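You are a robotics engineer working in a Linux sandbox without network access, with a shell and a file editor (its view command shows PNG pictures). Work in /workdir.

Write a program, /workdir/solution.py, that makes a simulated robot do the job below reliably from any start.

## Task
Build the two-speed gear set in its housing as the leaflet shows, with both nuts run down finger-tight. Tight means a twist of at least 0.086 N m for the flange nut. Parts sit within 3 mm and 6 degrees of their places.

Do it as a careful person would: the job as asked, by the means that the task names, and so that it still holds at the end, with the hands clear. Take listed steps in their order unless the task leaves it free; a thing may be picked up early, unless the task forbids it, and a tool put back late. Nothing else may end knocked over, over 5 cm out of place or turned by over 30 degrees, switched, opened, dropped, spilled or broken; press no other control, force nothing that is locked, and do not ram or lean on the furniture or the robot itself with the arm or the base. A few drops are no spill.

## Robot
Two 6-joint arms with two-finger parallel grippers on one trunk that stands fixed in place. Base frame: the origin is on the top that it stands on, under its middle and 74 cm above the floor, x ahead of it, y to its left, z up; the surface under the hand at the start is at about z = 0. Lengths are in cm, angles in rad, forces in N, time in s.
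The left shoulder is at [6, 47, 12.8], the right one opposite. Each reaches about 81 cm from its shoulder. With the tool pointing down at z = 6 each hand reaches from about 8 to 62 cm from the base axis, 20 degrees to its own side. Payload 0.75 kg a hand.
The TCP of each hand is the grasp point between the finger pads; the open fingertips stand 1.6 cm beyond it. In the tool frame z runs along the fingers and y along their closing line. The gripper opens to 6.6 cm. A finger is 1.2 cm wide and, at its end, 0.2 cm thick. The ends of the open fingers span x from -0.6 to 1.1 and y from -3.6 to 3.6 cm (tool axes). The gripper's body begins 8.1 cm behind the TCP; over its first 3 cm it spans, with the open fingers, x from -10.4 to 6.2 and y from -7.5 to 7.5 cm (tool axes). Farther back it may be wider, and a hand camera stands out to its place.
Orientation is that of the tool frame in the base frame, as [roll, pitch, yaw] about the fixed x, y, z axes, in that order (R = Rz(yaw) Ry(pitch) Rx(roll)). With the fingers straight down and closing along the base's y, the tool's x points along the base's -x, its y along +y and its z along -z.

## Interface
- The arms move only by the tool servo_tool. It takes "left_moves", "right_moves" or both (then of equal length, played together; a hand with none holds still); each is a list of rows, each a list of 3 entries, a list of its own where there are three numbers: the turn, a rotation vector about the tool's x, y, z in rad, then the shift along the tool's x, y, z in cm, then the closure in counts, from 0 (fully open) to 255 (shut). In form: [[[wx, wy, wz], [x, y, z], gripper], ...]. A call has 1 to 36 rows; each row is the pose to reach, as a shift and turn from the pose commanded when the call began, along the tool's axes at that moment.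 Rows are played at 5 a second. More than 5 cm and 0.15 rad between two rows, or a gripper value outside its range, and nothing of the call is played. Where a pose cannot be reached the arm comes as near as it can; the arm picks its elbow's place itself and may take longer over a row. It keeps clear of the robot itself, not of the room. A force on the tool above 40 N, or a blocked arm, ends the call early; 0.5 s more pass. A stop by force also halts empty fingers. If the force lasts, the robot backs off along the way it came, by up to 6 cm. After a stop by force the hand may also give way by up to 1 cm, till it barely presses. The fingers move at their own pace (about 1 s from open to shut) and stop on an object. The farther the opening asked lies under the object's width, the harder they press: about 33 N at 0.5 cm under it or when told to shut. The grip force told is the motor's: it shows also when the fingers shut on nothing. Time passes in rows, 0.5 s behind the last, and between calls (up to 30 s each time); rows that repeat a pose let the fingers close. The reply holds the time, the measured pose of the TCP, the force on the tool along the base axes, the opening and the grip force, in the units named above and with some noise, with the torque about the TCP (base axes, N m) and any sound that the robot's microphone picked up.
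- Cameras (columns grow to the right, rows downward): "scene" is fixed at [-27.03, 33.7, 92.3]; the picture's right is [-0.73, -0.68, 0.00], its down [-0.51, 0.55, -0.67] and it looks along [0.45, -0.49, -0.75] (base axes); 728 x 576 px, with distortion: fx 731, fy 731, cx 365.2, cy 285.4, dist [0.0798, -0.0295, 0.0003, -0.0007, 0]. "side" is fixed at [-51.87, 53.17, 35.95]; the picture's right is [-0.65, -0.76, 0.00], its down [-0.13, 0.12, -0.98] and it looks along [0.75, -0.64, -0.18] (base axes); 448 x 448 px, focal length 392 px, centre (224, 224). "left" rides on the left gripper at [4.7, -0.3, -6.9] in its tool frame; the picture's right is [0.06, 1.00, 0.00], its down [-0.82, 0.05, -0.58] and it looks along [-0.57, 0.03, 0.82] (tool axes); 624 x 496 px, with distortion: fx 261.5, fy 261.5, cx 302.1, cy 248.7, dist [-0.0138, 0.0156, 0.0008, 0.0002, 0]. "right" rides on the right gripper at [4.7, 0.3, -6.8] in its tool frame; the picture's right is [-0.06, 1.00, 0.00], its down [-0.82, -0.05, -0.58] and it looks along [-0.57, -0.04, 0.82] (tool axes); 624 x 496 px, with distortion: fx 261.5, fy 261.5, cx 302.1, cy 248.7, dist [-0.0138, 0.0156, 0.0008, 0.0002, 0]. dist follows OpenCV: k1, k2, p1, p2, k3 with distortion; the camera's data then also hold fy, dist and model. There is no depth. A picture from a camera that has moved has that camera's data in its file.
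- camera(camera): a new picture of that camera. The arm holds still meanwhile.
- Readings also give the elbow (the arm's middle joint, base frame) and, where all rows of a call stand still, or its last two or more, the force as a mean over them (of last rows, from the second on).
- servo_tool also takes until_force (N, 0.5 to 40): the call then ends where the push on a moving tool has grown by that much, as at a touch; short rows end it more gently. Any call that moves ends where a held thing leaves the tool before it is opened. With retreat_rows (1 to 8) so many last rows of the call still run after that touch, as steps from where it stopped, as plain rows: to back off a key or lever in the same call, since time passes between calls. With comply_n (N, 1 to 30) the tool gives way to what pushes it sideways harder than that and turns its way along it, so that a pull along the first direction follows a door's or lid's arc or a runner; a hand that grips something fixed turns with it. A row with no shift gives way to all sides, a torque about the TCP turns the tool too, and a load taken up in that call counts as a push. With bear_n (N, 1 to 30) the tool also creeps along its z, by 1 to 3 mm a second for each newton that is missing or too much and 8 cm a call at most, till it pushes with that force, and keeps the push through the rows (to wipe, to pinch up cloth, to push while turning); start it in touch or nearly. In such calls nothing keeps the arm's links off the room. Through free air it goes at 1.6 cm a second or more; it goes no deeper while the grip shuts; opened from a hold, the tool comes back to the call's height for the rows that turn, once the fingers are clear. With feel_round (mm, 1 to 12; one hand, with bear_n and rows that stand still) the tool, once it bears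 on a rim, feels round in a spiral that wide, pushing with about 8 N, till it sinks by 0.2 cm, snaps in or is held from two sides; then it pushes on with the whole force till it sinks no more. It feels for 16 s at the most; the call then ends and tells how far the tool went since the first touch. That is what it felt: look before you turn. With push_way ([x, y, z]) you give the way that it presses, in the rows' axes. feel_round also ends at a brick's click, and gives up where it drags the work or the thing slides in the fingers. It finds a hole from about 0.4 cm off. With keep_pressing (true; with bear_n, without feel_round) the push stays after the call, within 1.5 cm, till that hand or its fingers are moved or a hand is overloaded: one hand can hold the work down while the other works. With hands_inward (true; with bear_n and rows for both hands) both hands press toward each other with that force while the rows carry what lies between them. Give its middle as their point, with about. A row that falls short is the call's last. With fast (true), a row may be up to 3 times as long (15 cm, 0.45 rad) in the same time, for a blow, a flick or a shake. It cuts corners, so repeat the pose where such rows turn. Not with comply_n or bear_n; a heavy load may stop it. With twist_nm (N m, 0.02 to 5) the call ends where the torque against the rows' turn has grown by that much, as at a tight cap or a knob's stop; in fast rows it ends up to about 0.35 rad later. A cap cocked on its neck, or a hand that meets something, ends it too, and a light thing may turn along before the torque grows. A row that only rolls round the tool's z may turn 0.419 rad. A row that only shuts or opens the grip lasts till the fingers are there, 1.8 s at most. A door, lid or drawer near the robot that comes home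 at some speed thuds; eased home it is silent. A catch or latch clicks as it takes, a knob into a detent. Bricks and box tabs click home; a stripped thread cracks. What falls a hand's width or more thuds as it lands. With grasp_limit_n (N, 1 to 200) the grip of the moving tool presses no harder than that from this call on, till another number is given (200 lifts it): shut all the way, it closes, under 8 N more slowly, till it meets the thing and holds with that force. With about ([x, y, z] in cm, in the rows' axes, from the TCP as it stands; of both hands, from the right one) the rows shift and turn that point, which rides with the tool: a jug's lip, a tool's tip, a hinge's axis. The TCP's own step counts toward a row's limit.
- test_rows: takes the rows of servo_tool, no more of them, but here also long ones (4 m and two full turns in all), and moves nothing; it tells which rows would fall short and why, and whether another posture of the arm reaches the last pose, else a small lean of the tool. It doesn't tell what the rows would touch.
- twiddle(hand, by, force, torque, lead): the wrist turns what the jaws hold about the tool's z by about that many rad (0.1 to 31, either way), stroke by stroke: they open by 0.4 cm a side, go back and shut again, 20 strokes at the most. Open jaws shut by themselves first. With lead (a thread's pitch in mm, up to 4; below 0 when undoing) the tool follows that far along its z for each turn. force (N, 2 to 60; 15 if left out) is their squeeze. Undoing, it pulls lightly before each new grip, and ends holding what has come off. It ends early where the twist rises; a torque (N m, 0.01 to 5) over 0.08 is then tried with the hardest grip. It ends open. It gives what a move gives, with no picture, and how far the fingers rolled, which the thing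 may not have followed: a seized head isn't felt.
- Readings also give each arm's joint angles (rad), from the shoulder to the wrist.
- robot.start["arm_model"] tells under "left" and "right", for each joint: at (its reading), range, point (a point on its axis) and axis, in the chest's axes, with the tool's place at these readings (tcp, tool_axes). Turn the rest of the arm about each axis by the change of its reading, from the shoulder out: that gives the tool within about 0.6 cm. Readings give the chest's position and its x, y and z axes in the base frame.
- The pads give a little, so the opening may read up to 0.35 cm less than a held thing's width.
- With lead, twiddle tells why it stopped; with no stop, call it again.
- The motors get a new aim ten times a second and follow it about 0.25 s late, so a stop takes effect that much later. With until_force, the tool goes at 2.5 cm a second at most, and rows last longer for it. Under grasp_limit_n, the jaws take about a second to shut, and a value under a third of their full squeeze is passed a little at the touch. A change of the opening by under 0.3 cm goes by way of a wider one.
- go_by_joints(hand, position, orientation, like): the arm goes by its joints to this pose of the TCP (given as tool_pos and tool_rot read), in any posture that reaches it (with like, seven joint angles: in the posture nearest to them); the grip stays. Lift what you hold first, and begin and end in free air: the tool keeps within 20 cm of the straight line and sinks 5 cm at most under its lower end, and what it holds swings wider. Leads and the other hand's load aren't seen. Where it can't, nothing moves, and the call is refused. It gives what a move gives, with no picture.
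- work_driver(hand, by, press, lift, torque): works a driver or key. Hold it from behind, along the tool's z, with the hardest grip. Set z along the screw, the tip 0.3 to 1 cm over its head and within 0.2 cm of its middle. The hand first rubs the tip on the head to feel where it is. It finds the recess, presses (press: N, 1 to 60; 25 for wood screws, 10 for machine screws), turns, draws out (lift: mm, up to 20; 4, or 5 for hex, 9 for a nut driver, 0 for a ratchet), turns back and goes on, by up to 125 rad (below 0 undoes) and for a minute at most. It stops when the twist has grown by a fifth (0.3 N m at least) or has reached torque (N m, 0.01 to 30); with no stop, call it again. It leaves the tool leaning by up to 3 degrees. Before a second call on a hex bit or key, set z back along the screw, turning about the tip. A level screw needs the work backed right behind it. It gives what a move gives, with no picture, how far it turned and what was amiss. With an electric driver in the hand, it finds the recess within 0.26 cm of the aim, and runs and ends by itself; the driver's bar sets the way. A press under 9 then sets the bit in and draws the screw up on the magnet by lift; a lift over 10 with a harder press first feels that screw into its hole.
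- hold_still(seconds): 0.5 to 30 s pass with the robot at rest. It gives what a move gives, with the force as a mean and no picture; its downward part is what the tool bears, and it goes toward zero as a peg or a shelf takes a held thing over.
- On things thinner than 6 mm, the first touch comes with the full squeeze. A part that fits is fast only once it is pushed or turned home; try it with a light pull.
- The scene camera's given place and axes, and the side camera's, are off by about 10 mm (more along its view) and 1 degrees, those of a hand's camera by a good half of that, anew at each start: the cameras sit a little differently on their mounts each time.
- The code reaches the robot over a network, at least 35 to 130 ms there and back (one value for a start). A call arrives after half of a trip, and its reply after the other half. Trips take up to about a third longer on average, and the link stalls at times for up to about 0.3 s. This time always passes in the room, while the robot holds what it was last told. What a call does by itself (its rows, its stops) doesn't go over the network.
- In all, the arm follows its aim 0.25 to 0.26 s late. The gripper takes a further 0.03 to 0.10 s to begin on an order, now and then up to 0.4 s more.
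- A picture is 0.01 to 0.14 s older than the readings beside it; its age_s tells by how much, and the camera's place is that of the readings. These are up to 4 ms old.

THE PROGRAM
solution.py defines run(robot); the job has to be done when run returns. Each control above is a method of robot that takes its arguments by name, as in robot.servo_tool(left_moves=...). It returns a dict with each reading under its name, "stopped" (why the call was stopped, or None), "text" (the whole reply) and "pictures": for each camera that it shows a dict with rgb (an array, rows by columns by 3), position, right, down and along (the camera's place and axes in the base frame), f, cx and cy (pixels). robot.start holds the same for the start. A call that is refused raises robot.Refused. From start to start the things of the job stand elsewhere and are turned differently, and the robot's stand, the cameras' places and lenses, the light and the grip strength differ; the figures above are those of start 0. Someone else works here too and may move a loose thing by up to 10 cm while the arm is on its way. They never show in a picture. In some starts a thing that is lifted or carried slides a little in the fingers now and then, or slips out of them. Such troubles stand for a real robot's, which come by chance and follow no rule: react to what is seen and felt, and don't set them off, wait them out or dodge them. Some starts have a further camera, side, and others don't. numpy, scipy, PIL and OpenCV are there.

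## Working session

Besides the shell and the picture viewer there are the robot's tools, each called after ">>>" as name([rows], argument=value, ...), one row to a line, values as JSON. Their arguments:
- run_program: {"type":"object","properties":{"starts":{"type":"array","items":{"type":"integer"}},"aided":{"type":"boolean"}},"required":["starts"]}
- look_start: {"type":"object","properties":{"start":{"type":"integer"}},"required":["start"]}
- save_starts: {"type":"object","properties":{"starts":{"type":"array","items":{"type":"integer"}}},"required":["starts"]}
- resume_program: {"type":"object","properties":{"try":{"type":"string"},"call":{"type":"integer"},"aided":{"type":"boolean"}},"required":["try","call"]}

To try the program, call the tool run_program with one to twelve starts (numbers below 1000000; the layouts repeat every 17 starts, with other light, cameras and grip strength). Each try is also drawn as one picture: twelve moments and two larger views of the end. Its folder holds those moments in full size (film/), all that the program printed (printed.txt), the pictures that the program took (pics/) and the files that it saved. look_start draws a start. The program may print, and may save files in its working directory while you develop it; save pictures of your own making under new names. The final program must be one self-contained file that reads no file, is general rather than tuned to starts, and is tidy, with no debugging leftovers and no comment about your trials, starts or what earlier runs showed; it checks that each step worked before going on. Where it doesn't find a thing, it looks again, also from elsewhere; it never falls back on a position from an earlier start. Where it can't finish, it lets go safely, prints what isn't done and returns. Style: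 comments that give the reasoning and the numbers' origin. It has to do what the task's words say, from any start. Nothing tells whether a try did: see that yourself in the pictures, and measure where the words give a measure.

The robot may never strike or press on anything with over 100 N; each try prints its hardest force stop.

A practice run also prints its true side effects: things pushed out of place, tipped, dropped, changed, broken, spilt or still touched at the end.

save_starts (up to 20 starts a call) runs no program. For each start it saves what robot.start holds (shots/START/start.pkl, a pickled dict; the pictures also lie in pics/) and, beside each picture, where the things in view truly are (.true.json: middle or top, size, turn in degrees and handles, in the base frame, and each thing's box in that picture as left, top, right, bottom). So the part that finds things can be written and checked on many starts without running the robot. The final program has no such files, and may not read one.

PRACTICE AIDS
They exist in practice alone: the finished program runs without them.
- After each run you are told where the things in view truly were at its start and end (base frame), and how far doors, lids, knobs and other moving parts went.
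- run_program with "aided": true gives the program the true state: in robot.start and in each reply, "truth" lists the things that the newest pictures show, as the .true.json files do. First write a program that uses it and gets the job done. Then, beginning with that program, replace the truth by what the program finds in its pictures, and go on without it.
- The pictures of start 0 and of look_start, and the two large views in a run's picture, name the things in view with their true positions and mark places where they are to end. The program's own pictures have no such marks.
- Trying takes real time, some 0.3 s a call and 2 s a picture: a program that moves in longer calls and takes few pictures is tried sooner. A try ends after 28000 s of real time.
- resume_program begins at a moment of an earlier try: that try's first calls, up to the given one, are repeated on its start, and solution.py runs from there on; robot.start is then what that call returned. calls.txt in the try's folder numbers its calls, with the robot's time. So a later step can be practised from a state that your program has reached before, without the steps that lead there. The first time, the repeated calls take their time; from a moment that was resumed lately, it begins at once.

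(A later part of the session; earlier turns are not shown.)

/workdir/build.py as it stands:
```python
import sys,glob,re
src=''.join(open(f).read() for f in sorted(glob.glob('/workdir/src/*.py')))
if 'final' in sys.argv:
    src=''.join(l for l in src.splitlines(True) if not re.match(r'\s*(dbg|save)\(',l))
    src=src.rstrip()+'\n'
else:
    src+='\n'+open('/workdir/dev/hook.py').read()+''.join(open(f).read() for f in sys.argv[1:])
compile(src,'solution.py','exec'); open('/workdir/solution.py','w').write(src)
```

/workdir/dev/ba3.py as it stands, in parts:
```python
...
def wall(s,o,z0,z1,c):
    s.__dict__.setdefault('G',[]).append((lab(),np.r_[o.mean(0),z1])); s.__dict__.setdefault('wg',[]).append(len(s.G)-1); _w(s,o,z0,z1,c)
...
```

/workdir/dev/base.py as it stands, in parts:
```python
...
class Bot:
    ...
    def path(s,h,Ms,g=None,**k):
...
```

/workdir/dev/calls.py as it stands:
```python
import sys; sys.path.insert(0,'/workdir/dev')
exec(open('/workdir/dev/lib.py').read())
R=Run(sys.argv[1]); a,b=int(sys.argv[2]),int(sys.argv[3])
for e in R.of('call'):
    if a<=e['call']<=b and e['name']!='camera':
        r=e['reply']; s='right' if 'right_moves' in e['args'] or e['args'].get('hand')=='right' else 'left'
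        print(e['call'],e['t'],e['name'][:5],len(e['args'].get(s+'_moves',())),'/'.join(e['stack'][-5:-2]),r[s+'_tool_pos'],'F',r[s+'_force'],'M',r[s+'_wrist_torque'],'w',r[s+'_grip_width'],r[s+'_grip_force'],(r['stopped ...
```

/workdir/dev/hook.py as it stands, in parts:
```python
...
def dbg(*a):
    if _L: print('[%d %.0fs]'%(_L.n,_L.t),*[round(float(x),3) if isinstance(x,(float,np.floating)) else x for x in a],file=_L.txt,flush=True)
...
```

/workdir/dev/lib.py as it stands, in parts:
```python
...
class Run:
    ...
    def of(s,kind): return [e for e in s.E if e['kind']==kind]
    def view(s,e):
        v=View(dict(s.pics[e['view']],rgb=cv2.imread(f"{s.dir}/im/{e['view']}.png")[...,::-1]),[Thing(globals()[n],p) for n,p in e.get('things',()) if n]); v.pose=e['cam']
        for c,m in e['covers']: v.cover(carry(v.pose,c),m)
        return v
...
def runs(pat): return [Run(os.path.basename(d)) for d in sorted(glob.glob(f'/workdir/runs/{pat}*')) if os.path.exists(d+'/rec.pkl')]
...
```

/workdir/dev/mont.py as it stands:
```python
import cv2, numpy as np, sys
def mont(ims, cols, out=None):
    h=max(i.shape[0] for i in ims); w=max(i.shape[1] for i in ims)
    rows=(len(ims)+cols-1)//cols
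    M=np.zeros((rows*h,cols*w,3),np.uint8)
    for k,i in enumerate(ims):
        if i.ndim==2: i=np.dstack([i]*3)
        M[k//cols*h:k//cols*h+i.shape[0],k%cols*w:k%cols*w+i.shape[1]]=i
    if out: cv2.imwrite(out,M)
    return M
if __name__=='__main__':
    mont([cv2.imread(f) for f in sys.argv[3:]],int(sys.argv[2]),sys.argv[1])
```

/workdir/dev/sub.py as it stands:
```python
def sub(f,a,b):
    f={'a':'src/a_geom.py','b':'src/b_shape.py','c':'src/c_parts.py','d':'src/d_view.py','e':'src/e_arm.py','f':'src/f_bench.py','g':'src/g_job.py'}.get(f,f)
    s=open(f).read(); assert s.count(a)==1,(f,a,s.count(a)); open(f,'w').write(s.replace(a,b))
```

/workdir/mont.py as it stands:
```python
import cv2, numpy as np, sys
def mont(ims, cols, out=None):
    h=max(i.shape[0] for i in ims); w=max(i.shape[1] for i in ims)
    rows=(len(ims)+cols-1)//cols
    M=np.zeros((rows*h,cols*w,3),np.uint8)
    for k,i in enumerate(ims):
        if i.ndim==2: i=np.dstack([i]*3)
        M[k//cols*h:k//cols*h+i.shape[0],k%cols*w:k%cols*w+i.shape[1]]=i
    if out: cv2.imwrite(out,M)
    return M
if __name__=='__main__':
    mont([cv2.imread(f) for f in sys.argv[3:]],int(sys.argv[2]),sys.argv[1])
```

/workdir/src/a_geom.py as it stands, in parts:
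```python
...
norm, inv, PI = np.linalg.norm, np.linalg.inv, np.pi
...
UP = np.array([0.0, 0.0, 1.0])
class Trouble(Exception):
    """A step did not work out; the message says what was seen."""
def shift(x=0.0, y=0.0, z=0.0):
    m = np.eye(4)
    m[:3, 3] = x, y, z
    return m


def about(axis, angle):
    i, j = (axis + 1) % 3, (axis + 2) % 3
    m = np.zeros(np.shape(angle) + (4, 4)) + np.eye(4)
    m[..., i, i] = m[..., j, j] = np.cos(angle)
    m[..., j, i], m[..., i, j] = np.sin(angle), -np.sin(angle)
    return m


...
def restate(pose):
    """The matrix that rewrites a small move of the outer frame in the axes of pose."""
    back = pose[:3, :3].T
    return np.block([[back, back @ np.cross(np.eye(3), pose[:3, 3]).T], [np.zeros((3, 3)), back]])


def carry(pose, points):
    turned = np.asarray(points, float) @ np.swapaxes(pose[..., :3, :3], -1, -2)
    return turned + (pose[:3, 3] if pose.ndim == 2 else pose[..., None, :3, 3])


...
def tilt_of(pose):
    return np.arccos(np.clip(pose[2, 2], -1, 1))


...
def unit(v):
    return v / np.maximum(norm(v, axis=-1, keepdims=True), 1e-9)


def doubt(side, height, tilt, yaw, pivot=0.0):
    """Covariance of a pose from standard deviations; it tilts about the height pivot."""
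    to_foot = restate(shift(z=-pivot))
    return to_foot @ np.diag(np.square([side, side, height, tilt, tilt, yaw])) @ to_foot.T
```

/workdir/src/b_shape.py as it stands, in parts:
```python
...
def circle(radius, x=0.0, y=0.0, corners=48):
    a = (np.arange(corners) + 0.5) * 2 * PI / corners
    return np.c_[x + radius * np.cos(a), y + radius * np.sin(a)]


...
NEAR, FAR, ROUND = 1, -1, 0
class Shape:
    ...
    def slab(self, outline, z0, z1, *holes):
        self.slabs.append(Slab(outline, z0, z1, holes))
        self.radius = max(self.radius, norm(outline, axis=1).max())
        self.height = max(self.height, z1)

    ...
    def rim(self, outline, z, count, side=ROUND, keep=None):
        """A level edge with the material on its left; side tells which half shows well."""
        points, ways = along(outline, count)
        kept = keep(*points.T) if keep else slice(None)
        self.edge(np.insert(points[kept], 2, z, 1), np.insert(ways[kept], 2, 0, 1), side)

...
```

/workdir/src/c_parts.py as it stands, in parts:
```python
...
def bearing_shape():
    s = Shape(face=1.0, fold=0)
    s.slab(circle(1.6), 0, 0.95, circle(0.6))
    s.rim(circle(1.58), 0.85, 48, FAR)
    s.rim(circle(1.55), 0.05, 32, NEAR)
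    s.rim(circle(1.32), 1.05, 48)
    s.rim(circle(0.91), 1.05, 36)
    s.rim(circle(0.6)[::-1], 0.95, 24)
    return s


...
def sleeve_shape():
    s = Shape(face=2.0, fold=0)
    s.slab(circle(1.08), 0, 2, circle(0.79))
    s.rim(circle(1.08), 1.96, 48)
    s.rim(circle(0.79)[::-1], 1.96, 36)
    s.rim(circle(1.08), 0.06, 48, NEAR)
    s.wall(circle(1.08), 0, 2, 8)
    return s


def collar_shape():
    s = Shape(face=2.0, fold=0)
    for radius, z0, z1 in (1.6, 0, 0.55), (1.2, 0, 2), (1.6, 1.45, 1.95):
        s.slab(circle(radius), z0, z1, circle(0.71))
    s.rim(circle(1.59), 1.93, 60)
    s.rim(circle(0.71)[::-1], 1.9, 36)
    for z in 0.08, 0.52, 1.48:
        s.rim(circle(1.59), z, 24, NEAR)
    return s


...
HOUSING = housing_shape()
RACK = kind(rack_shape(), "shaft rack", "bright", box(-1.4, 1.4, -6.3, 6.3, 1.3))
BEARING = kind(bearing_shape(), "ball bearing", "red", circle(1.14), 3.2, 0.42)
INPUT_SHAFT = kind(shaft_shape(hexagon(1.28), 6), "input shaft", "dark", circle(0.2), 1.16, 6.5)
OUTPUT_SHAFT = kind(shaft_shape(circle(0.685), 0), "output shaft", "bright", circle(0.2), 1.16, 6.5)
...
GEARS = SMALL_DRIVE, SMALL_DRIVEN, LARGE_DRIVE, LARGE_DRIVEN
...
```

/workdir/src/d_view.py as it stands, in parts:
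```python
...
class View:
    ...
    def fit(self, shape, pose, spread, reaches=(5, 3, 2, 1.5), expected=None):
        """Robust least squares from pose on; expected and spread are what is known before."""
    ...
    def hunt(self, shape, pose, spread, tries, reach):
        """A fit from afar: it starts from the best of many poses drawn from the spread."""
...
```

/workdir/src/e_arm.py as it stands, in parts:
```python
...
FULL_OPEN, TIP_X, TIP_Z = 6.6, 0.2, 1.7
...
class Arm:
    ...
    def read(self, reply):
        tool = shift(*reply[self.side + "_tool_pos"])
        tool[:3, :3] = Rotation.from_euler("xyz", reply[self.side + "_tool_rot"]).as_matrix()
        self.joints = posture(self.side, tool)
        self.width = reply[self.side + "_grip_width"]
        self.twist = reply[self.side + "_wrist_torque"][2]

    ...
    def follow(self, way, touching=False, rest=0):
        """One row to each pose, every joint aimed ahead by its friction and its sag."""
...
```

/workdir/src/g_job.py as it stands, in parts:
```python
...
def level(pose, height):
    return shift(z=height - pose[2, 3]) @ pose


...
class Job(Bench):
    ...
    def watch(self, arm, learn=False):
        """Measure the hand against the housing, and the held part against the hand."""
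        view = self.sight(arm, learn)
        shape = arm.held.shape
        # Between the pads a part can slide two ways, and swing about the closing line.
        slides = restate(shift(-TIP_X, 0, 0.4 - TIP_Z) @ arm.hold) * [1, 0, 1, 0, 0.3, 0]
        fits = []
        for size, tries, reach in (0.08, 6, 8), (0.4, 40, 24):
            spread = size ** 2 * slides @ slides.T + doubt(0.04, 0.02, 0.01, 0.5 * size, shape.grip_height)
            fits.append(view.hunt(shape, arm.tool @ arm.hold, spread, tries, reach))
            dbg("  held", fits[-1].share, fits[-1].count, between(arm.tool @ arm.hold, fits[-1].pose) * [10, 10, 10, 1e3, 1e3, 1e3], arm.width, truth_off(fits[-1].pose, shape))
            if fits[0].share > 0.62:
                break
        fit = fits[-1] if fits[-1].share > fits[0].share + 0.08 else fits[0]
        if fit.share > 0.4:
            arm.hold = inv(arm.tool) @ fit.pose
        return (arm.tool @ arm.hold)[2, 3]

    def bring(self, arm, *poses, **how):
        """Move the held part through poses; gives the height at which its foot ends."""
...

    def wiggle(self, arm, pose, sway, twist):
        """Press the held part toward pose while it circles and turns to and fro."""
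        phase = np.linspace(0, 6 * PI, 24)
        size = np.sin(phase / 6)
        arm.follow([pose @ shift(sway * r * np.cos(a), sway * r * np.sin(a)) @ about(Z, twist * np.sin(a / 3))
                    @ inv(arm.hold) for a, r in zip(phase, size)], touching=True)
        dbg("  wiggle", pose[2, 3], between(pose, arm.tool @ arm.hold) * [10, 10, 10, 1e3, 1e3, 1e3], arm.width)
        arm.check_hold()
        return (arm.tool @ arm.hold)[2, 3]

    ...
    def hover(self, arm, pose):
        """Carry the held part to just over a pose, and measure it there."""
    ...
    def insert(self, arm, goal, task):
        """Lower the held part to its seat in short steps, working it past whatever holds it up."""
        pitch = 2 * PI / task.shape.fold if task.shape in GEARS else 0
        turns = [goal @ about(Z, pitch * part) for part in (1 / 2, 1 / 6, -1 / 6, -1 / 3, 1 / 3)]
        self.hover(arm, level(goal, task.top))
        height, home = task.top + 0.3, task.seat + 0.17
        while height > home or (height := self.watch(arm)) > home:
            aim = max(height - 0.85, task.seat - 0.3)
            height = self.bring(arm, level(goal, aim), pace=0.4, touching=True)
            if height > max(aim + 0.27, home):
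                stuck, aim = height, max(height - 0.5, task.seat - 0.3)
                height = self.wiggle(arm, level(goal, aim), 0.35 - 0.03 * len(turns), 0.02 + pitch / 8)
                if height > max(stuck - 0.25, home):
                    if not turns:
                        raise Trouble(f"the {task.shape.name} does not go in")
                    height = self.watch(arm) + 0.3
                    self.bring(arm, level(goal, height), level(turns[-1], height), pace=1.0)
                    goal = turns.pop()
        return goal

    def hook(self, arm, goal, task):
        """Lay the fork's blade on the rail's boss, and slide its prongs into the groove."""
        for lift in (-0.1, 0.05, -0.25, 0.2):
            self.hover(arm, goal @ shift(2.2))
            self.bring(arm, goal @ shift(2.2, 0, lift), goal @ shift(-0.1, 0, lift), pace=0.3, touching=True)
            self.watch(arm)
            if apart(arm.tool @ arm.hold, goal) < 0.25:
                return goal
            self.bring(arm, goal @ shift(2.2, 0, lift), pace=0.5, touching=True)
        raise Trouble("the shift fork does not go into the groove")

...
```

View /workdir/v/a.png

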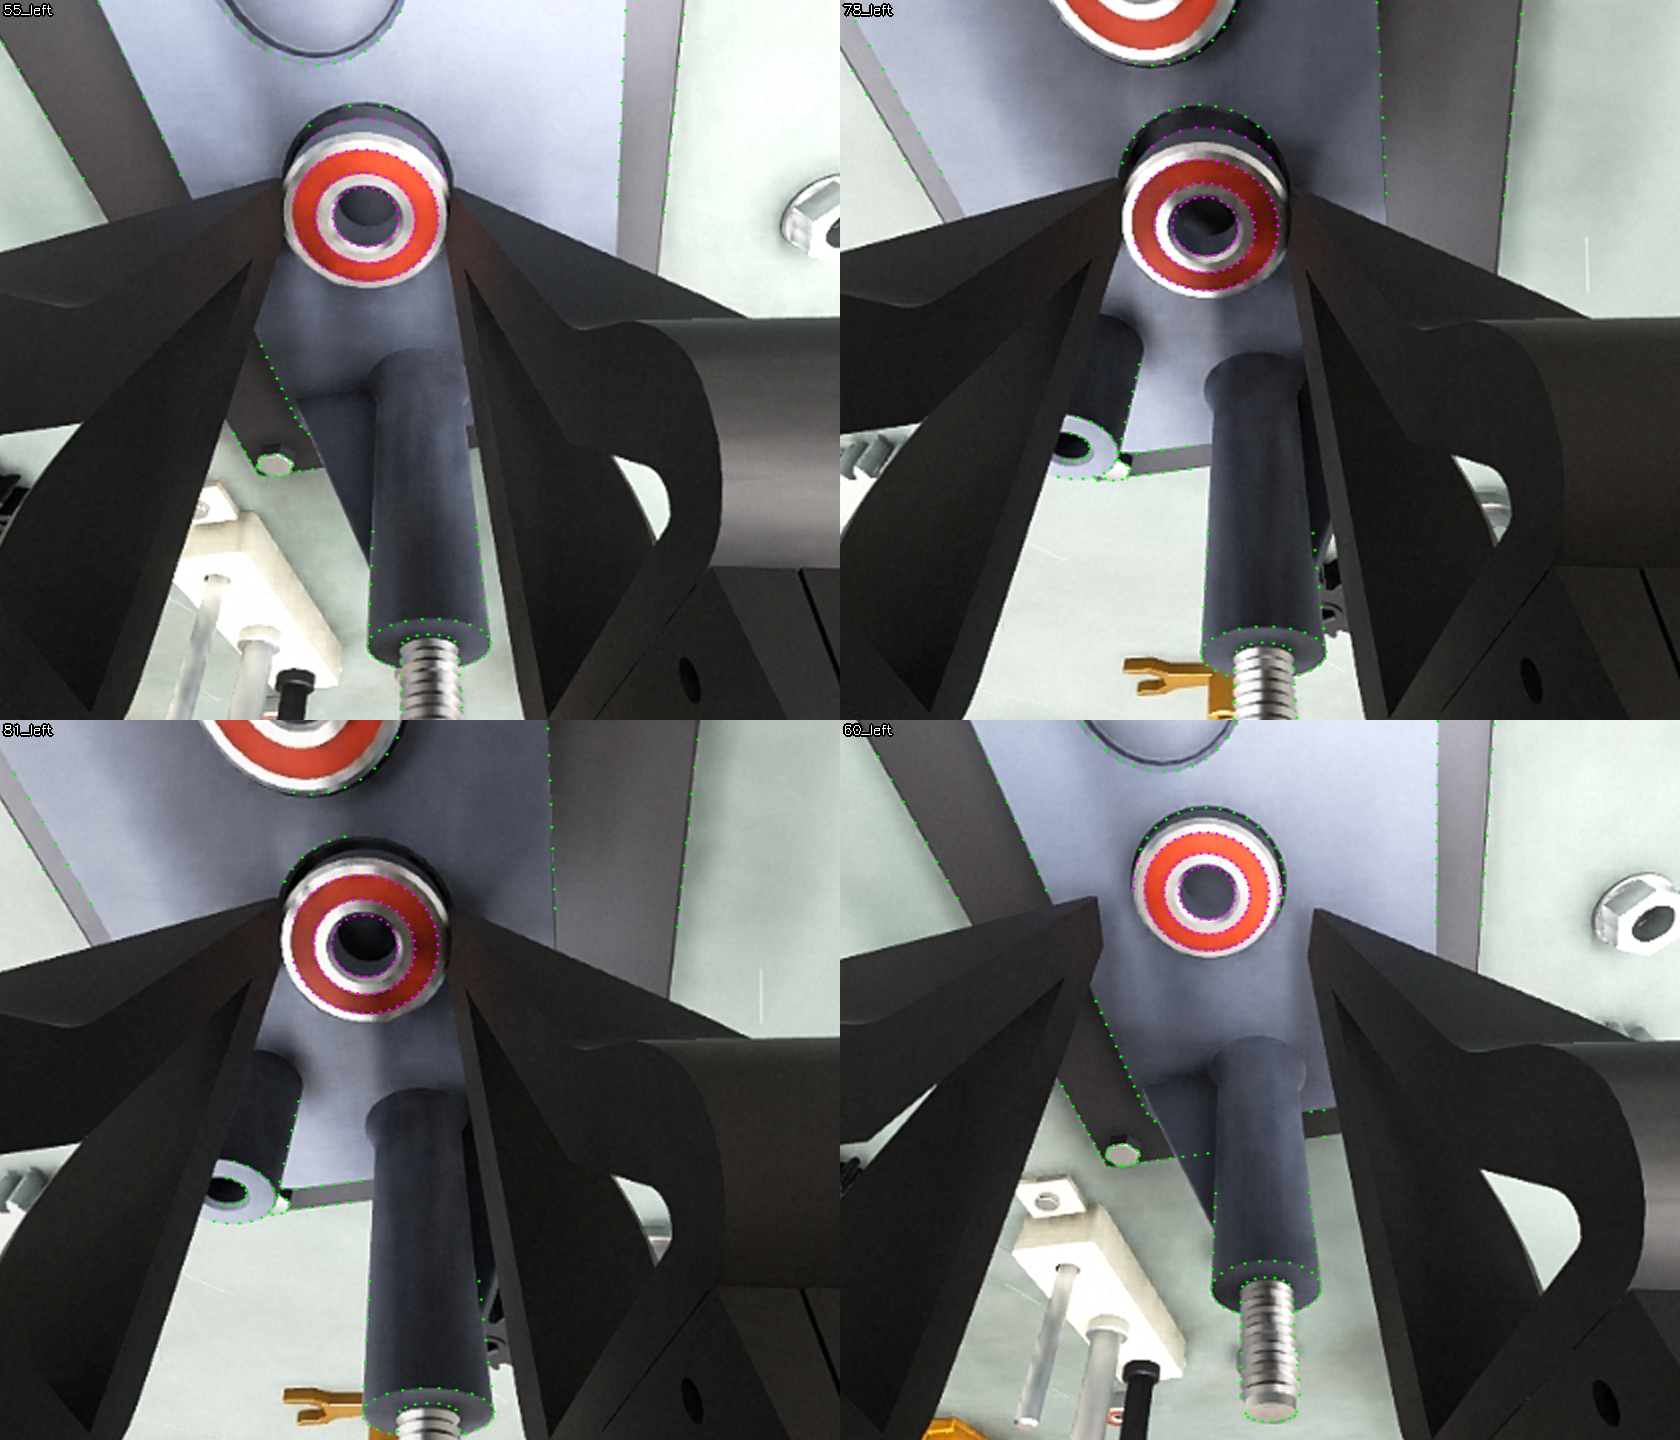

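```bash
cd /workdir && cat dev/truth.py; cat > dev/bias.py <<'E'
import sys; sys.path.insert(0,'/workdir/dev')
exec(open('/workdir/dev/lib.py').read())
from collections import defaultdict
S=defaultdict(list)
CEN={'FORK':[-2.3,0,1.2],'PLATE':[0,-1.15,.5],'INPUT_SHAFT':[0,0,4.1],'OUTPUT_SHAFT':[0,0,4.1],'RAIL':[0,0,3.4]}
for pat in sys.argv[1:]:
  for R in runs(pat):
    T={p['id']:e['reply'].get('truth') for e in R.of('call') for p in e['reply']['pictures'].values()}
    by=defaultdict(list)
    for e in R.of('fit'):
        if 'watch' in e['stack'] or 'release' in e['stack']: by[e['view']].append(e)
    for n,F in by.items():
        if not T.get(n): continue
        H=[e for e in F if e['shape']=='HOUSING']; P=[e for e in F if e['shape']!='HOUSING']
        if not H or not P: continue
        h=max(H,key=lambda e:e['fit'][1]); p=max(P,key=lambda e:e['fit'][1])
        hp=H[0]['pose']
        v=R.view(h); fh=v.fit(HOUSING,h['fit'][0],h['spread'],expected=hp)
        v=R.view(p); shape=globals()[p['shape']]
        fp=v.fit(shape,p['fit'][0],p['spread']); fp=v.fit(shape,fp.pose,p['spread'])
        cam=inv(fh.pose)@h['cam']; part=cam@inv(p['cam'])@fp.pose
        ht=shift(26 if hp[0,3]<28.5 else 31,round(hp[1,3]/5)*5)@about(Z,-PI/2)
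        c=carry(part,CEN.get(p['shape'],[0,0,round(shape.height+.01,1)/2]))
        ts=[t for t in T[n] if shape.name in t['name']]
        if not ts: continue
        t=min(ts,key=lambda t:norm(carry(inv(ht),t['centre'])-c)); err=(c-carry(inv(ht),t['centre']))*10
        u=unit((cam[:3,3]-c)*[1,1,0])
        S[p['shape'],'rel' if 'release' in p['stack'] else 'held',R.name].append([err@u,err@np.cross(UP,u),err[2],np.degrees(tilt_of(part))-t['tilt'],fp.share,fh.share])
for k in sorted(S): a=np.array(S[k]); print(k,len(a),np.round(np.median(a,0),2),np.round(a.std(0)[:3],1))
E
python dev/bias.py 021 022 023 024
```

```text
import json,glob,numpy as np
def layout(s):
    T=[]
    for f in sorted(glob.glob(f'/workdir/shots/{s}/pics/*.true.json')):
        for t in json.load(open(f))['things']:
            if not any(t['name']==u['name'] and np.allclose(t['centre'],u['centre'],atol=.3) for u in T): T.append(t)
    return T
('BEARING', 'held', '021_start0') 8 [ 0.7  -0.04  0.84  0.18  0.    0.87] [0.5 0.3 0.4]
('BEARING', 'held', '021_start15') 16 [0.48 0.31 0.53 0.23 0.   0.87] [0.3 0.3 0.6]
('BEARING', 'held', '024_start0') 7 [ 0.82  0.24  0.94 -0.74  0.    0.85] [0.2 0.2 0.3]
('BEARING', 'held', '024_start1') 12 [0.93 0.16 0.09 0.28 0.   0.82] [0.3 0.3 0.2]
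('BEARING', 'held', '024_start2') 10 [0.2  0.06 0.59 0.09 0.   0.85] [0.3 0.2 0.3]
('BEARING', 'held', '024_start3') 10 [ 0.87  0.22  0.99 -1.44  0.    0.83] [0.4 0.2 0.5]
('BEARING', 'rel', '021_start0') 2 [ 0.48 -0.02  1.15  0.42  1.    0.84] [0.5 0.1 0.2]
('BEARING', 'rel', '021_start15') 4 [ 0.75 -0.05  0.78  0.31  0.93  0.9 ] [0.3 0.2 0.2]
('BEARING', 'rel', '024_start2') 1 [ 0.48 -0.07  1.12  0.36  0.98  0.8 ] [0. 0. 0.]
('BEARING', 'rel', '024_start3') 1 [1.02 0.5  1.17 0.44 0.92 0.82] [0. 0. 0.]
('COLLAR', 'held', '021_start15') 4 [ 0.36 -0.27  0.94  0.33  0.    0.92] [0.2 0.4 0.2]
('COLLAR', 'rel', '021_start15') 1 [ 0.75 -0.28  1.2   0.75  0.71  0.92] [0. 0. 0.]
('FORK', 'held', '021_start15') 3 [ 0.22 -0.01  0.51 -1.54  0.    0.9 ] [0.3 0.3 0. ]
('FORK', 'rel', '021_start15') 1 [-0.12 -0.4   0.48 -0.26  0.8   0.91] [0. 0. 0.]
('INPUT_SHAFT', 'held', '021_start0') 4 [0.45 0.18 0.06 0.26 0.   0.9 ] [0.3 0.1 0.1]
('INPUT_SHAFT', 'held', '021_start15') 4 [ 0.09 -0.11 -0.09  0.07  0.    0.89] [0.2 0.3 0.1]
('INPUT_SHAFT', 'rel', '021_start0') 1 [-0.54  0.26 -0.44  0.5   0.77  0.91] [0. 0. 0.]
('INPUT_SHAFT', 'rel', '021_start15') 1 [0.51 0.01 0.38 0.13 0.68 0.9 ] [0. 0. 0.]
('LARGE_DRIVE', 'held', '021_start15') 4 [-0.11 -0.35 -0.09  0.14  0.    0.97] [0.2 0.3 0.1]
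('LARGE_DRIVE', 'rel', '021_start15') 1 [-0.36 -0.19 -0.2   0.24  0.82  0.95] [0. 0. 0.]
('LARGE_DRIVEN', 'held', '021_start15') 4 [ 0.04 -0.24  0.11 -0.81  0.    0.94] [0.3 0.3 0.4]
('LARGE_DRIVEN', 'rel', '021_start15') 1 [-0.07  0.47  0.11  0.64  0.86  0.9 ] [0. 0. 0.]
('NUT', 'held', '022_start15') 3 [-0.04  0.03  0.79  0.81  0.    0.96] [0.2 0.  0.4]
('NUT', 'held', '023_start15') 1 [ 0.5  -0.38  1.74 -1.93  0.    0.97] [0. 0. 0.]
('OUTPUT_SHAFT', 'held', '021_start0') 8 [-2.15  0.13 -2.35 -6.11  0.    0.97] [0.8 0.3 1.7]
('OUTPUT_SHAFT', 'held', '021_start15') 4 [-0.43  0.08 -0.46 -0.17  0.    0.87] [0.4 0.1 0.1]
('OUTPUT_SHAFT', 'rel', '021_start15') 1 [-0.44  0.38  0.31  0.45  0.77  0.84] [0. 0. 0.]
('PLATE', 'held', '021_start15') 4 [-0.75  0.   -0.1  -0.85  0.    0.99] [0.1 0.1 0.3]
('PLATE', 'rel', '021_start15') 1 [ 0.27 -0.18  0.58  0.32  0.68  0.93] [0. 0. 0.]
('RAIL', 'held', '021_start15') 4 [ 0.29  0.05  0.15 -0.65  0.    0.92] [0.6 0.4 0.4]
('RAIL', 'rel', '021_start15') 1 [0.99 0.35 3.38 2.26 0.82 0.89] [0. 0. 0.]
('SLEEVE', 'held', '021_start15') 4 [ 0.48 -0.24  1.26 -0.97  0.    0.84] [0.2 0.2 0.3]
('SLEEVE', 'rel', '021_start15') 1 [ 0.53 -0.06  1.28  0.83  0.82  0.86] [0. 0. 0.]
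('SMALL_DRIVE', 'held', '021_start15') 5 [0.09 0.28 0.12 0.19 0.   0.83] [0.3 0.2 0.2]
('SMALL_DRIVE', 'rel', '021_start15') 1 [0.49 0.31 0.63 0.85 0.69 0.83] [0. 0. 0.]
('SMALL_DRIVEN', 'held', '021_start15') 4 [-0.08 -0.2  -0.14 -0.69  0.    0.95] [0.1 0.2 0.1]
('SMALL_DRIVEN', 'rel', '021_start15') 1 [-0.19  0.26  0.47  1.05  0.84  0.93] [0. 0. 0.]
```

```bash
cd /workdir && python - <<'E'
exec(open('dev/sub.py').read())
sub('dev/bias.py',"v=R.view(p); shape","v=R.view(dict(p,covers=p['covers'][:6])); shape")
sub('c','''    s.rim(circle(1.58), 0.85, 48, FAR)
    s.rim(circle(1.55), 0.05, 32, NEAR)
    s.rim(circle(1.32), 1.05, 48)
    s.rim(circle(0.91), 1.05, 36)
    s.rim(circle(0.6)[::-1], 0.95, 24)''','''    s.rim(circle(1.595), 0.85, 48, FAR)
    s.rim(circle(1.565), 0.05, 32, NEAR)
    s.rim(circle(1.332), 1.05, 48)
    s.rim(circle(0.92), 1.05, 36)
    s.rim(circle(0.605)[::-1], 0.95, 24)''')
sub('c','''    s.slab(circle(1.08), 0, 2, circle(0.79))
    s.rim(circle(1.08), 1.96, 48)
    s.rim(circle(0.79)[::-1], 1.96, 36)
    s.rim(circle(1.08), 0.06, 48, NEAR)
    s.wall(circle(1.08), 0, 2, 8)''','''    outside, bore = circle(1.093), circle(0.8)
    s.slab(outside, 0, 2, bore)
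    s.rim(outside, 1.98, 48)
    s.rim(bore[::-1], 1.98, 36)
    s.rim(outside, 0.05, 48, NEAR)
    s.wall(outside, 0, 2, 8)''')
sub('c','''    s.rim(circle(1.59), 1.93, 60)
    s.rim(circle(0.71)[::-1], 1.9, 36)
    for z in 0.08, 0.52, 1.48:
        s.rim(circle(1.59), z, 24, NEAR)''','''    s.rim(circle(1.603), 1.95, 60)
    s.rim(circle(0.72)[::-1], 1.92, 36)
    for z in 0.08, 0.52, 1.49:
        s.rim(circle(1.6), z, 24, NEAR)''')
E
python dev/bias.py 01 02 | awk '{print}' | cut -c1-130
```

```text
('BEARING', 'held', '011_start15') 4 [ 0.32  0.28 -0.7   0.09  0.84  0.89] [0.4 0.3 0.4]
('BEARING', 'held', '012_start15') 11 [ 0.16  0.09 -0.13 -0.    0.96  0.84] [0.3 0.3 0.3]
('BEARING', 'held', '021_start0') 8 [ 0.36 -0.04  0.15  0.42  0.96  0.87] [0.5 0.3 0.3]
('BEARING', 'held', '021_start15') 16 [ 0.12  0.3  -0.05  0.39  0.97  0.87] [0.3 0.3 0.6]
('BEARING', 'held', '024_start0') 7 [ 0.36  0.22  0.02 -0.08  0.94  0.85] [0.1 0.2 0.3]
('BEARING', 'held', '024_start1') 12 [ 0.53  0.15 -0.63  0.35  0.96  0.82] [0.3 0.3 0.2]
('BEARING', 'held', '024_start2') 10 [-0.34  0.06 -0.11  0.23  0.97  0.85] [0.3 0.2 0.3]
('BEARING', 'held', '024_start3') 10 [ 0.58  0.17  0.2  -0.02  0.94  0.83] [0.4 0.3 0.5]
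('BEARING', 'rel', '021_start0') 2 [ 0.13 -0.01  0.28  0.32  0.99  0.84] [0.5 0.1 0.2]
('BEARING', 'rel', '021_start15') 4 [ 0.22 -0.07 -0.32  0.52  0.94  0.9 ] [0.3 0.3 0.2]
('BEARING', 'rel', '024_start2') 1 [ 0.09 -0.06  0.15  0.45  0.98  0.8 ] [0. 0. 0.]
('BEARING', 'rel', '024_start3') 1 [0.61 0.51 0.19 0.56 0.93 0.82] [0. 0. 0.]
('COLLAR', 'held', '020_start15') 3 [-0.04 -0.12  0.39 -0.05  0.89  0.92] [0.3 0.3 0. ]
('COLLAR', 'held', '021_start15') 4 [-0.09 -0.26  0.22  0.4   0.85  0.92] [0.2 0.4 0.2]
('COLLAR', 'rel', '020_start15') 1 [ 0.32 -0.21  0.23  0.58  0.75  0.89] [0. 0. 0.]
('COLLAR', 'rel', '021_start15') 1 [ 0.31 -0.27  0.26  1.05  0.7   0.92] [0. 0. 0.]
('FORK', 'held', '021_start15') 3 [ 0.13  0.08 -0.03 -1.35  0.92  0.9 ] [0.3 0.2 0.2]
('FORK', 'rel', '021_start15') 1 [-0.12 -0.4   0.48 -0.26  0.8   0.91] [0. 0. 0.]
('INPUT_SHAFT', 'held', '012_start15') 6 [0.2  0.25 0.2  0.29 0.47 0.9 ] [0.4 0.2 0.4]
('INPUT_SHAFT', 'held', '021_start0') 4 [0.68 0.22 0.57 0.21 0.8  0.9 ] [0.3 0.1 0.2]
('INPUT_SHAFT', 'held', '021_start15') 4 [ 0.34 -0.11  0.37  0.16  0.62  0.89] [0.3 0.3 0.3]
('INPUT_SHAFT', 'rel', '021_start0') 1 [-0.54  0.26 -0.44  0.5   0.77  0.91] [0. 0. 0.]
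('INPUT_SHAFT', 'rel', '021_start15') 1 [0.51 0.01 0.38 0.13 0.68 0.9 ] [0. 0. 0.]
('LARGE_DRIVE', 'held', '021_start15') 4 [-0.11 -0.35 -0.07  0.14  0.73  0.97] [0.2 0.3 0.1]
('LARGE_DRIVE', 'rel', '021_start15') 1 [-0.36 -0.19 -0.2   0.24  0.82  0.95] [0. 0. 0.]
('LARGE_DRIVEN', 'held', '020_start15') 3 [ 0.24 -0.4  -0.42  0.32  0.88  0.94] [0.3 0.1 0.3]
('LARGE_DRIVEN', 'held', '021_start15') 4 [ 0.06 -0.24  0.14 -0.79  0.86  0.94] [0.3 0.3 0.4]
('LARGE_DRIVEN', 'rel', '020_start15') 1 [0.06 0.49 0.31 0.59 0.89 0.9 ] [0. 0. 0.]
('LARGE_DRIVEN', 'rel', '021_start15') 1 [-0.07  0.47  0.11  0.64  0.86  0.9 ] [0. 0. 0.]
('NUT', 'held', '022_start15') 3 [-0.13  0.    0.74  1.22  0.95  0.96] [0.2 0.  0.3]
('NUT', 'held', '023_start15') 1 [ 0.42 -0.37  1.56 -1.81  0.92  0.97] [0. 0. 0.]
('OUTPUT_SHAFT', 'held', '012_start15') 4 [-0.17 -0.11  0.13 -0.1   0.76  0.92] [0.3 0.2 0.2]
('OUTPUT_SHAFT', 'held', '019_start15') 3 [ 0.24 -0.08  0.44  0.1   0.78  0.94] [0.3 0.2 0.3]
('OUTPUT_SHAFT', 'held', '021_start0') 8 [-1.97  0.11 -2.11 -5.76  0.44  0.97] [0.8 0.2 1.8]
('OUTPUT_SHAFT', 'held', '021_start15') 4 [0.1  0.13 0.13 0.21 0.76 0.87] [0.4 0.1 0.1]
('OUTPUT_SHAFT', 'rel', '019_start15') 1 [ 0.03  0.28 -0.11  0.28  0.8   0.92] [0. 0. 0.]
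('OUTPUT_SHAFT', 'rel', '021_start15') 1 [-0.44  0.38  0.31  0.45  0.77  0.84] [0. 0. 0.]
('PLATE', 'held', '021_start15') 4 [-0.64 -0.15  0.46 -0.47  0.64  0.99] [0.2 0.2 0.5]
('PLATE', 'rel', '021_start15') 1 [ 0.27 -0.18  0.58  0.32  0.68  0.93] [0. 0. 0.]
('RAIL', 'held', '021_start15') 4 [ 0.   -0.01  0.42  0.08  0.77  0.92] [1.2 0.4 0.6]
('RAIL', 'rel', '021_start15') 1 [0.99 0.35 3.38 2.26 0.82 0.89] [0. 0. 0.]
('SLEEVE', 'held', '020_start15') 3 [ 0.18 -0.07  0.08  0.25  0.83  0.89] [0.3 0.  0.3]
('SLEEVE', 'held', '021_start15') 4 [ 0.14 -0.21  0.45 -0.99  0.79  0.84] [0.3 0.2 0.7]
('SLEEVE', 'rel', '020_start15') 1 [ 0.55 -0.25  0.55  0.98  0.86  0.89] [0. 0. 0.]
('SLEEVE', 'rel', '021_start15') 1 [-0.01 -0.06 -0.17  0.86  0.82  0.86] [0. 0. 0.]
('SMALL_DRIVE', 'held', '020_start15') 3 [-0.09 -0.06  0.28  0.5   0.66  0.89] [0.3 0.3 0.3]
('SMALL_DRIVE', 'held', '021_start15') 5 [0.07 0.29 0.11 0.35 0.73 0.83] [0.3 0.2 0.2]
('SMALL_DRIVE', 'rel', '020_start15') 1 [0.23 0.29 0.7  0.89 0.69 0.85] [0. 0. 0.]
('SMALL_DRIVE', 'rel', '021_start15') 1 [0.49 0.31 0.63 0.85 0.69 0.83] [0. 0. 0.]
('SMALL_DRIVEN', 'held', '021_start15') 4 [-0.1  -0.2  -0.14 -0.66  0.86  0.95] [0.1 0.2 0. ]
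('SMALL_DRIVEN', 'rel', '021_start15') 1 [-0.19  0.26  0.47  1.05  0.84  0.93] [0. 0. 0.]
```

```bash
cd /workdir && python dev/calls.py 024_start3 64 69; python - <<'E'
exec(open('dev/sub.py').read())
sub('c','circle(1.14), 3.2, 0.42)','circle(1.14), 3.2, 0.48)')
sub('g','''        return (arm.tool @ arm.hold)[2, 3]

    def bring(''','''        pose = arm.tool @ arm.hold
        return pose[2, 3] + shape.radius * max(tilt_of(pose) - 0.02, 0)

    def bring(''')
sub('g','[1, 0, 1, 0, 0.3, 0]','[1, 0, 1, 0, 0.6, 0]')
s=open('src/g_job.py').read()
a=s.index('    def wiggle('); b=s.index('        dbg("  wiggle"')
s=s[:a]+'''    def wiggle(self, arm, pose, twist):
        """Press the held part toward pose, lightly at first, while it circles and turns."""
        part = np.linspace(0, 1, 24)
        ways = 0.28 * np.sin(PI * part ** 0.7) * np.exp(6j * PI * part)
        arm.follow([pose @ shift(way.real, way.imag, 0.35 * (1 - t)) @ about(Z, twist * np.sin(2 * PI * t))
                    @ inv(arm.hold) for t, way in zip(part, ways)], touching=True)
'''+s[b:]
a=s.index('        pitch = 2 * PI / task.shape.fold if'); b=s.index('    def hook(')
s=s[:a]+'''        pitch = 2 * PI / task.shape.fold if task.shape in GEARS else 0
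        self.hover(arm, level(goal, task.top))
        pose, misses = goal, 0
        height, home = task.top + 0.3, task.seat + (0.3 if task.shape is BEARING else 0.17)
        while height > home or (height := self.watch(arm)) > home:
            aim = max(height - 0.85, task.seat - 0.3)
            height = self.bring(arm, level(pose, aim), pace=0.4, touching=True)
            if height > max(aim + 0.27, home):
                stuck, aim = height, max(height - 0.5, task.seat - 0.3)
                self.wiggle(arm, level(pose, aim), 0.02 + pitch / 8)
                height = self.watch(arm)
                if height > max(stuck - 0.2, home):
                    misses += 1
                    if misses > 10:
                        raise Trouble(f"the {task.shape.name} does not go in")
                    height += 0.3
                    lifted = level(pose, height)
                    goal = goal @ about(Z, 0.382 * pitch * (height < task.top - 0.5))
                    aside = 0.07 * np.sqrt(misses - 1) * np.exp(2.4j * misses)
                    pose = shift(aside.real, aside.imag) @ goal
                    self.bring(arm, lifted, level(pose, height), pace=1.0, touching=True)
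        return goal

'''+s[b:]
open('src/g_job.py','w').write(s)
E
cat > t.py <<'E'
import sys; sys.path.insert(0,'/workdir/dev')
exec(open('/workdir/dev/lib.py').read())
R=Run('021_start0')
T={p['id']:e['reply'].get('truth') for e in R.of('call') for p in e['reply']['pictures'].values()}
L={e['view']:e for e in R.of('look')}
seen=set()
for e in R.of('fit'):
    if e['shape']=='OUTPUT_SHAFT' and 'watch' in e['stack'] and e['view'] not in seen:
        seen.add(e['view']); v=R.view(dict(e,covers=e['covers'][:6])); shape=OUTPUT_SHAFT
        tool=e['cam']@inv(L[e['view']]['cam'])@L[e['view']]['tool']; pose=e['expected'] if e['expected'] is not None else e['pose']; hold=inv(tool)@pose
        slides = restate(shift(-TIP_X, 0, 0.4 - TIP_Z) @ hold) * [1, 0, 1, 0, 0.6, 0]; o=[]
        for size, tries, reach in (0.08, 6, 8), (0.4, 40, 24):
            spread = size ** 2 * slides @ slides.T + doubt(0.04, 0.02, 0.01, 0.5 * size, shape.grip_height)
            f=v.hunt(shape,pose,spread,tries,reach); o+=[f.share,np.degrees(tilt_of(f.pose))]
        print(e['view'],np.array(o),[t['tilt'] for t in T[e['view']] if 'output' in t['name']])
E
python t.py
```

```text
65 135.2 servo 1 do/fetch/pick [40.51, 41.92, 2.05] F [1.9, -1.2, 0.5] M [0.03, -0.08, -0.01] w 3.08 26.1 
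66 137.0 servo 6 fetch/pick/move [40.43, 41.92, 4.09] F [0.1, -0.1, -4.6] M [0.03, -0.09, 0.0] w 3.08 25.7 
67 139.4 servo 22 travel/fly/move [38.43, 36.1, 13.95] F [0.4, 2.2, 0.7] M [-0.14, 0.14, -0.07] w 0.0 19.5 stopped in row 9 (left hand): the held thing left the tool; 
68 140.7 servo 1 do/recover [38.46, 36.06, 14.0] F [0.8, -0.7, -4.9] M [0.0, 0.05, 0.02] w 4.75 0.0 
69 142.9 servo 6 travel/fly/move [41.58, 42.49, 7.45] F [1.3, 0.1, 3.0] M [0.1, 0.09, -0.1] w 6.55 0.0 
117_left [0.81  0.816 0.826 0.643] [1]
119_left [0.75  1.91  0.748 1.47 ] [2]
123_left [0.63  4.55  0.851 5.751] [6]
127_left [0.657 5.454 0.75  6.537] [7]
131_left [0.546 3.929 0.814 7.946] [9]
135_left [0.688 6.921 0.792 7.366] [8]
139_left [0.476 4.174 0.687 7.28 ] [9]
143_left [0.713 6.946 0.71  7.097] [9]
```

```bash
cd /workdir && python - <<'E'
exec(open('dev/sub.py').read())
sub('g','''            if fits[0].share > 0.62:
                break
        fit = fits[-1] if fits[-1].share > fits[0].share + 0.08 else fits[0]''','''            if fits[0].share > 0.72 and tilt_of(inv(arm.tool @ arm.hold) @ fits[0].pose) < 0.03:
                break
        fit = fits[-1] if fits[-1].share > fits[0].share + 0.06 else fits[0]''')
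E
python build.py
```

```text
(no output)
```

>>> run_program(starts=[3,0,1,2], aided=true)

```text
start 3: the program ran to its end; ended at 809 s after 490 calls; force stops 0; side effects: none; picture: runs/025_start3/film.png
truly, at the start (base frame, cm): ball bearing middle [30.1, 36.6, 0.5], turned -79.0 degrees; ball bearing middle [28.6, 25.6, 0.5], turned 47.0 degrees; ball bearing middle [40.5, 41.9, 0.5], turned 123.0 degrees; ball bearing middle [5.0, 27.2, 0.5], turned 72.0 degrees; input shaft middle [36.0, 32.5, 5.0], turned -25.0 degrees; output shaft middle [36.0, 27.5, 5.0], turned -12.0 degrees; small drive gear middle [43.8, 17.0, 0.7], turned 161.0 degrees; large driven gear middle [11.7, -7.4, 0.7], turned -37.0 degrees; large drive gear middle [25.9, -18.1, 0.7], turned -180.0 degrees; small driven gear middle [14.9, 16.9, 0.7], turned -127.0 degrees; spacer sleeve middle [38.1, -15.0, 1.0], turned 44.0 degrees; grooved shift collar middle [33.0, -13.9, 1.0], turned -1.0 degrees; shift fork middle [17.6, -26.4, 1.2], turned -4.0 degrees; shift rail middle [36.0, 22.5, 3.8], turned 92.0 degrees; bearing plate middle [49.3, -27.0, 0.5], turned 5.0 degrees; flange nut middle [15.0, 11.0, 0.5], turned -53.0 degrees
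truly, at the end (base frame, cm): ball bearing middle [26.1, 7.0, 9.5], turned -113.0 degrees; ball bearing middle [26.0, 2.9, 9.5], turned -28.0 degrees; ball bearing middle [26.0, 2.9, 2.4], turned -28.0 degrees; ball bearing middle [26.0, 7.1, 2.4], turned -129.0 degrees; input shaft middle [26.0, 7.0, 6.1], turned 15.0 degrees; output shaft middle [26.0, 2.9, 6.1], turned -80.0 degrees; small drive gear middle [26.0, 7.1, 4.2], turned 136.0 degrees; large driven gear middle [26.0, 3.0, 4.2], turned -69.0 degrees; large drive gear middle [26.1, 7.0, 7.6], turned -106.0 degrees; small driven gear middle [26.1, 2.9, 7.6], turned -51.0 degrees; spacer sleeve middle [26.0, 7.0, 5.9], turned 149.0 degrees; grooved shift collar middle [26.0, 3.0, 5.9], turned -1.0 degrees; shift fork middle [24.3, 1.2, 6.7], turned -134.0 degrees; shift rail middle [22.6, -0.5, 6.8], turned 92.0 degrees; bearing plate middle [24.9, 5.0, 9.0], turned -90.0 degrees; flange nut middle [26.0, 12.8, 10.0], turned 166.0 degrees
calls 490 sim 809.3 real 1371 cpu 78

start 0: the program ran to its end; ended at 461 s after 216 calls; force stops 9, the hardest at 71 N; side effects: gs in small is still touched; picture: runs/025_start0/film.png
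truly, at the start (base frame, cm): ball bearing middle [33.7, 12.5, 0.5], turned 6.0 degrees; ball bearing middle [39.9, -5.4, 0.5], turned 167.0 degrees; ball bearing middle [46.2, -4.6, 0.5], turned -174.0 degrees; ball bearing middle [14.3, -2.3, 0.5], turned 70.0 degrees; input shaft middle [41.0, 17.5, 5.0], turned -25.0 degrees; output shaft middle [41.0, 12.5, 5.0], turned -12.0 degrees; small drive gear middle [46.6, 27.0, 0.7], turned -127.0 degrees; large driven gear middle [16.5, -15.4, 0.7], turned -79.0 degrees; large drive gear middle [19.9, -40.3, 0.7], turned 95.0 degrees; small driven gear middle [46.3, 7.4, 0.7], turned -62.0 degrees; spacer sleeve middle [33.0, -42.8, 1.0], turned 106.0 degrees; grooved shift collar middle [46.2, -16.5, 1.0], turned -137.0 degrees; shift fork middle [6.8, -18.4, 1.2], turned -87.0 degrees; shift rail middle [41.0, 7.5, 3.8], turned 92.0 degrees; bearing plate middle [42.7, -39.6, 0.5], turned -90.0 degrees; flange nut middle [21.3, -27.6, 0.5], turned 98.0 degrees
truly, at the end (base frame, cm): ball bearing middle [33.7, 12.5, 0.5], turned 6.0 degrees; ball bearing middle [31.0, -12.1, 2.4], turned 59.0 degrees; ball bearing middle [46.2, -4.6, 0.5], turned -174.0 degrees; ball bearing middle [28.2, -12.0, 3.2], turned -142.0 degrees; input shaft middle [23.2, -6.9, 2.0], turned 77.0 degrees; output shaft middle [31.0, -12.1, 6.1], turned -42.0 degrees; small drive gear middle [28.6, -5.5, 7.4], turned -141.0 degrees; large driven gear middle [16.5, -15.4, 0.7], turned -79.0 degrees; large drive gear middle [19.9, -40.3, 0.7], turned 95.0 degrees; small driven gear middle [46.3, 7.4, 0.7], turned -62.0 degrees; spacer sleeve middle [33.0, -42.8, 1.0], turned 106.0 degrees; grooved shift collar middle [46.2, -16.5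, 1.0], turned -137.0 degrees; shift fork middle [6.8, -18.4, 1.2], turned -87.0 degrees; shift rail middle [41.0, 7.5, 3.8], turned 92.0 degrees; bearing plate middle [42.7, -39.6, 0.5], turned -90.0 degrees; flange nut middle [21.3, -27.6, 0.5], turned 98.0 degrees
run:1601 > run:1536 > do:1525 > recover:1488 Trouble('still holding')
calls 216 sim 461.0 real 726 cpu 58

start 1: the program ran to its end; ended at 893 s after 516 calls; force stops 0; side effects: none; picture: runs/025_start1/film.png
truly, at the start (base frame, cm): ball bearing middle [26.2, 33.5, 0.5], turned -130.0 degrees; ball bearing middle [35.1, 45.0, 0.5], turned 134.0 degrees; ball bearing middle [41.6, 28.2, 0.5], turned -51.0 degrees; ball bearing middle [6.3, 31.0, 0.5], turned 90.0 degrees; input shaft middle [36.0, 32.5, 5.0], turned -25.0 degrees; output shaft middle [36.0, 27.5, 5.0], turned -12.0 degrees; small drive gear middle [17.1, 27.2, 0.7], turned -16.0 degrees; large driven gear middle [15.7, -10.1, 0.7], turned -92.0 degrees; large drive gear middle [20.5, -29.0, 0.7], turned 56.0 degrees; small driven gear middle [35.7, 12.4, 0.7], turned -69.0 degrees; spacer sleeve middle [30.3, -23.6, 1.0], turned 48.0 degrees; grooved shift collar middle [36.9, -27.2, 1.0], turned -109.0 degrees; shift fork middle [44.0, -35.0, 1.2], turned 81.0 degrees; shift rail middle [36.0, 22.5, 3.8], turned 92.0 degrees; bearing plate middle [36.3, -6.8, 0.5], turned -103.0 degrees; flange nut middle [42.6, 15.9, 0.5], turned -120.0 degrees
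truly, at the end (base frame, cm): ball bearing middle [26.0, 2.9, 2.4], turned 169.0 degrees; ball bearing middle [26.0, 7.1, 2.4], turned -152.0 degrees; ball bearing middle [26.0, 2.9, 9.5], turned 39.0 degrees; ball bearing middle [26.0, 7.1, 9.5], turned 119.0 degrees; input shaft middle [26.0, 7.1, 6.1], turned 20.0 degrees; output shaft middle [26.0, 2.9, 6.1], turned -73.0 degrees; small drive gear middle [26.0, 7.1, 4.2], turned -44.0 degrees; large driven gear middle [26.0, 2.9, 4.2], turned -112.0 degrees; large drive gear middle [26.0, 7.0, 7.6], turned 141.0 degrees; small driven gear middle [26.0, 2.9, 7.6], turned -152.0 degrees; spacer sleeve middle [26.0, 7.1, 5.9], turned 138.0 degrees; grooved shift collar middle [26.0, 2.9, 5.9], turned -20.0 degrees; shift fork middle [24.3, 1.2, 6.7], turned -134.0 degrees; shift rail middle [22.6, -0.5, 6.8], turned 101.0 degrees; bearing plate middle [24.9, 5.0, 9.0], turned -90.0 degrees; flange nut middle [26.0, 12.8, 10.0], turned 39.0 degrees
calls 516 sim 892.5 real 1499 cpu 74

start 2: the program ran to its end; ended at 236 s after 118 calls; force stops 0; side effects: gs bearing is still touched; picture: runs/025_start2/film.png
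truly, at the start (base frame, cm): ball bearing middle [26.3, 11.6, 0.5], turned -144.0 degrees; ball bearing middle [10.0, 9.4, 0.5], turned -179.0 degrees; ball bearing middle [18.8, 17.1, 0.5], turned -72.0 degrees; ball bearing middle [8.6, 18.0, 0.5], turned 25.0 degrees; input shaft middle [36.0, 17.5, 5.0], turned -25.0 degrees; output shaft middle [36.0, 12.5, 5.0], turned -12.0 degrees; small drive gear middle [41.8, 0.1, 0.7], turned -90.0 degrees; large driven gear middle [29.7, -37.8, 0.7], turned -175.0 degrees; large drive gear middle [13.0, -16.2, 0.7], turned 32.0 degrees; small driven gear middle [25.6, 25.8, 0.7], turned 34.0 degrees; spacer sleeve middle [37.7, -13.2, 1.0], turned 169.0 degrees; grooved shift collar middle [7.5, -30.9, 1.0], turned 95.0 degrees; shift fork middle [28.2, -45.1, 1.2], turned -4.0 degrees; shift rail middle [36.0, 7.5, 3.8], turned 92.0 degrees; bearing plate middle [40.3, -31.4, 0.5], turned -88.0 degrees; flange nut middle [15.3, 3.0, 0.5], turned -70.0 degrees
truly, at the end (base frame, cm): ball bearing middle [26.0, -12.2, 2.8], turned -174.0 degrees; ball bearing middle [26.0, -7.9, 2.4], turned -179.0 degrees; ball bearing middle [18.8, 17.1, 0.5], turned -72.0 degrees; ball bearing middle [8.6, 18.0, 0.5], turned 25.0 degrees; input shaft middle [36.0, 17.5, 5.0], turned -25.0 degrees; output shaft middle [36.0, 12.5, 5.0], turned -12.0 degrees; small drive gear middle [41.8, 0.1, 0.7], turned -90.0 degrees; large driven gear middle [29.7, -37.8, 0.7], turned -175.0 degrees; large drive gear middle [13.0, -16.2, 0.7], turned 32.0 degrees; small driven gear middle [25.6, 25.8, 0.7], turned 34.0 degrees; spacer sleeve middle [37.7, -13.2, 1.0], turned 169.0 degrees; grooved shift collar middle [7.5, -30.9, 1.0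], turned 95.0 degrees; shift fork middle [28.2, -45.1, 1.2], turned -4.0 degrees; shift rail middle [36.0, 7.5, 3.8], turned 92.0 degrees; bearing plate middle [40.3, -31.4, 0.5], turned -88.0 degrees; flange nut middle [15.3, 3.0, 0.5], turned -70.0 degrees
run:1601 > run:1536 > do:1525 > recover:1488 Trouble('still holding')
calls 118 sim 235.4 real 380 cpu 39
```

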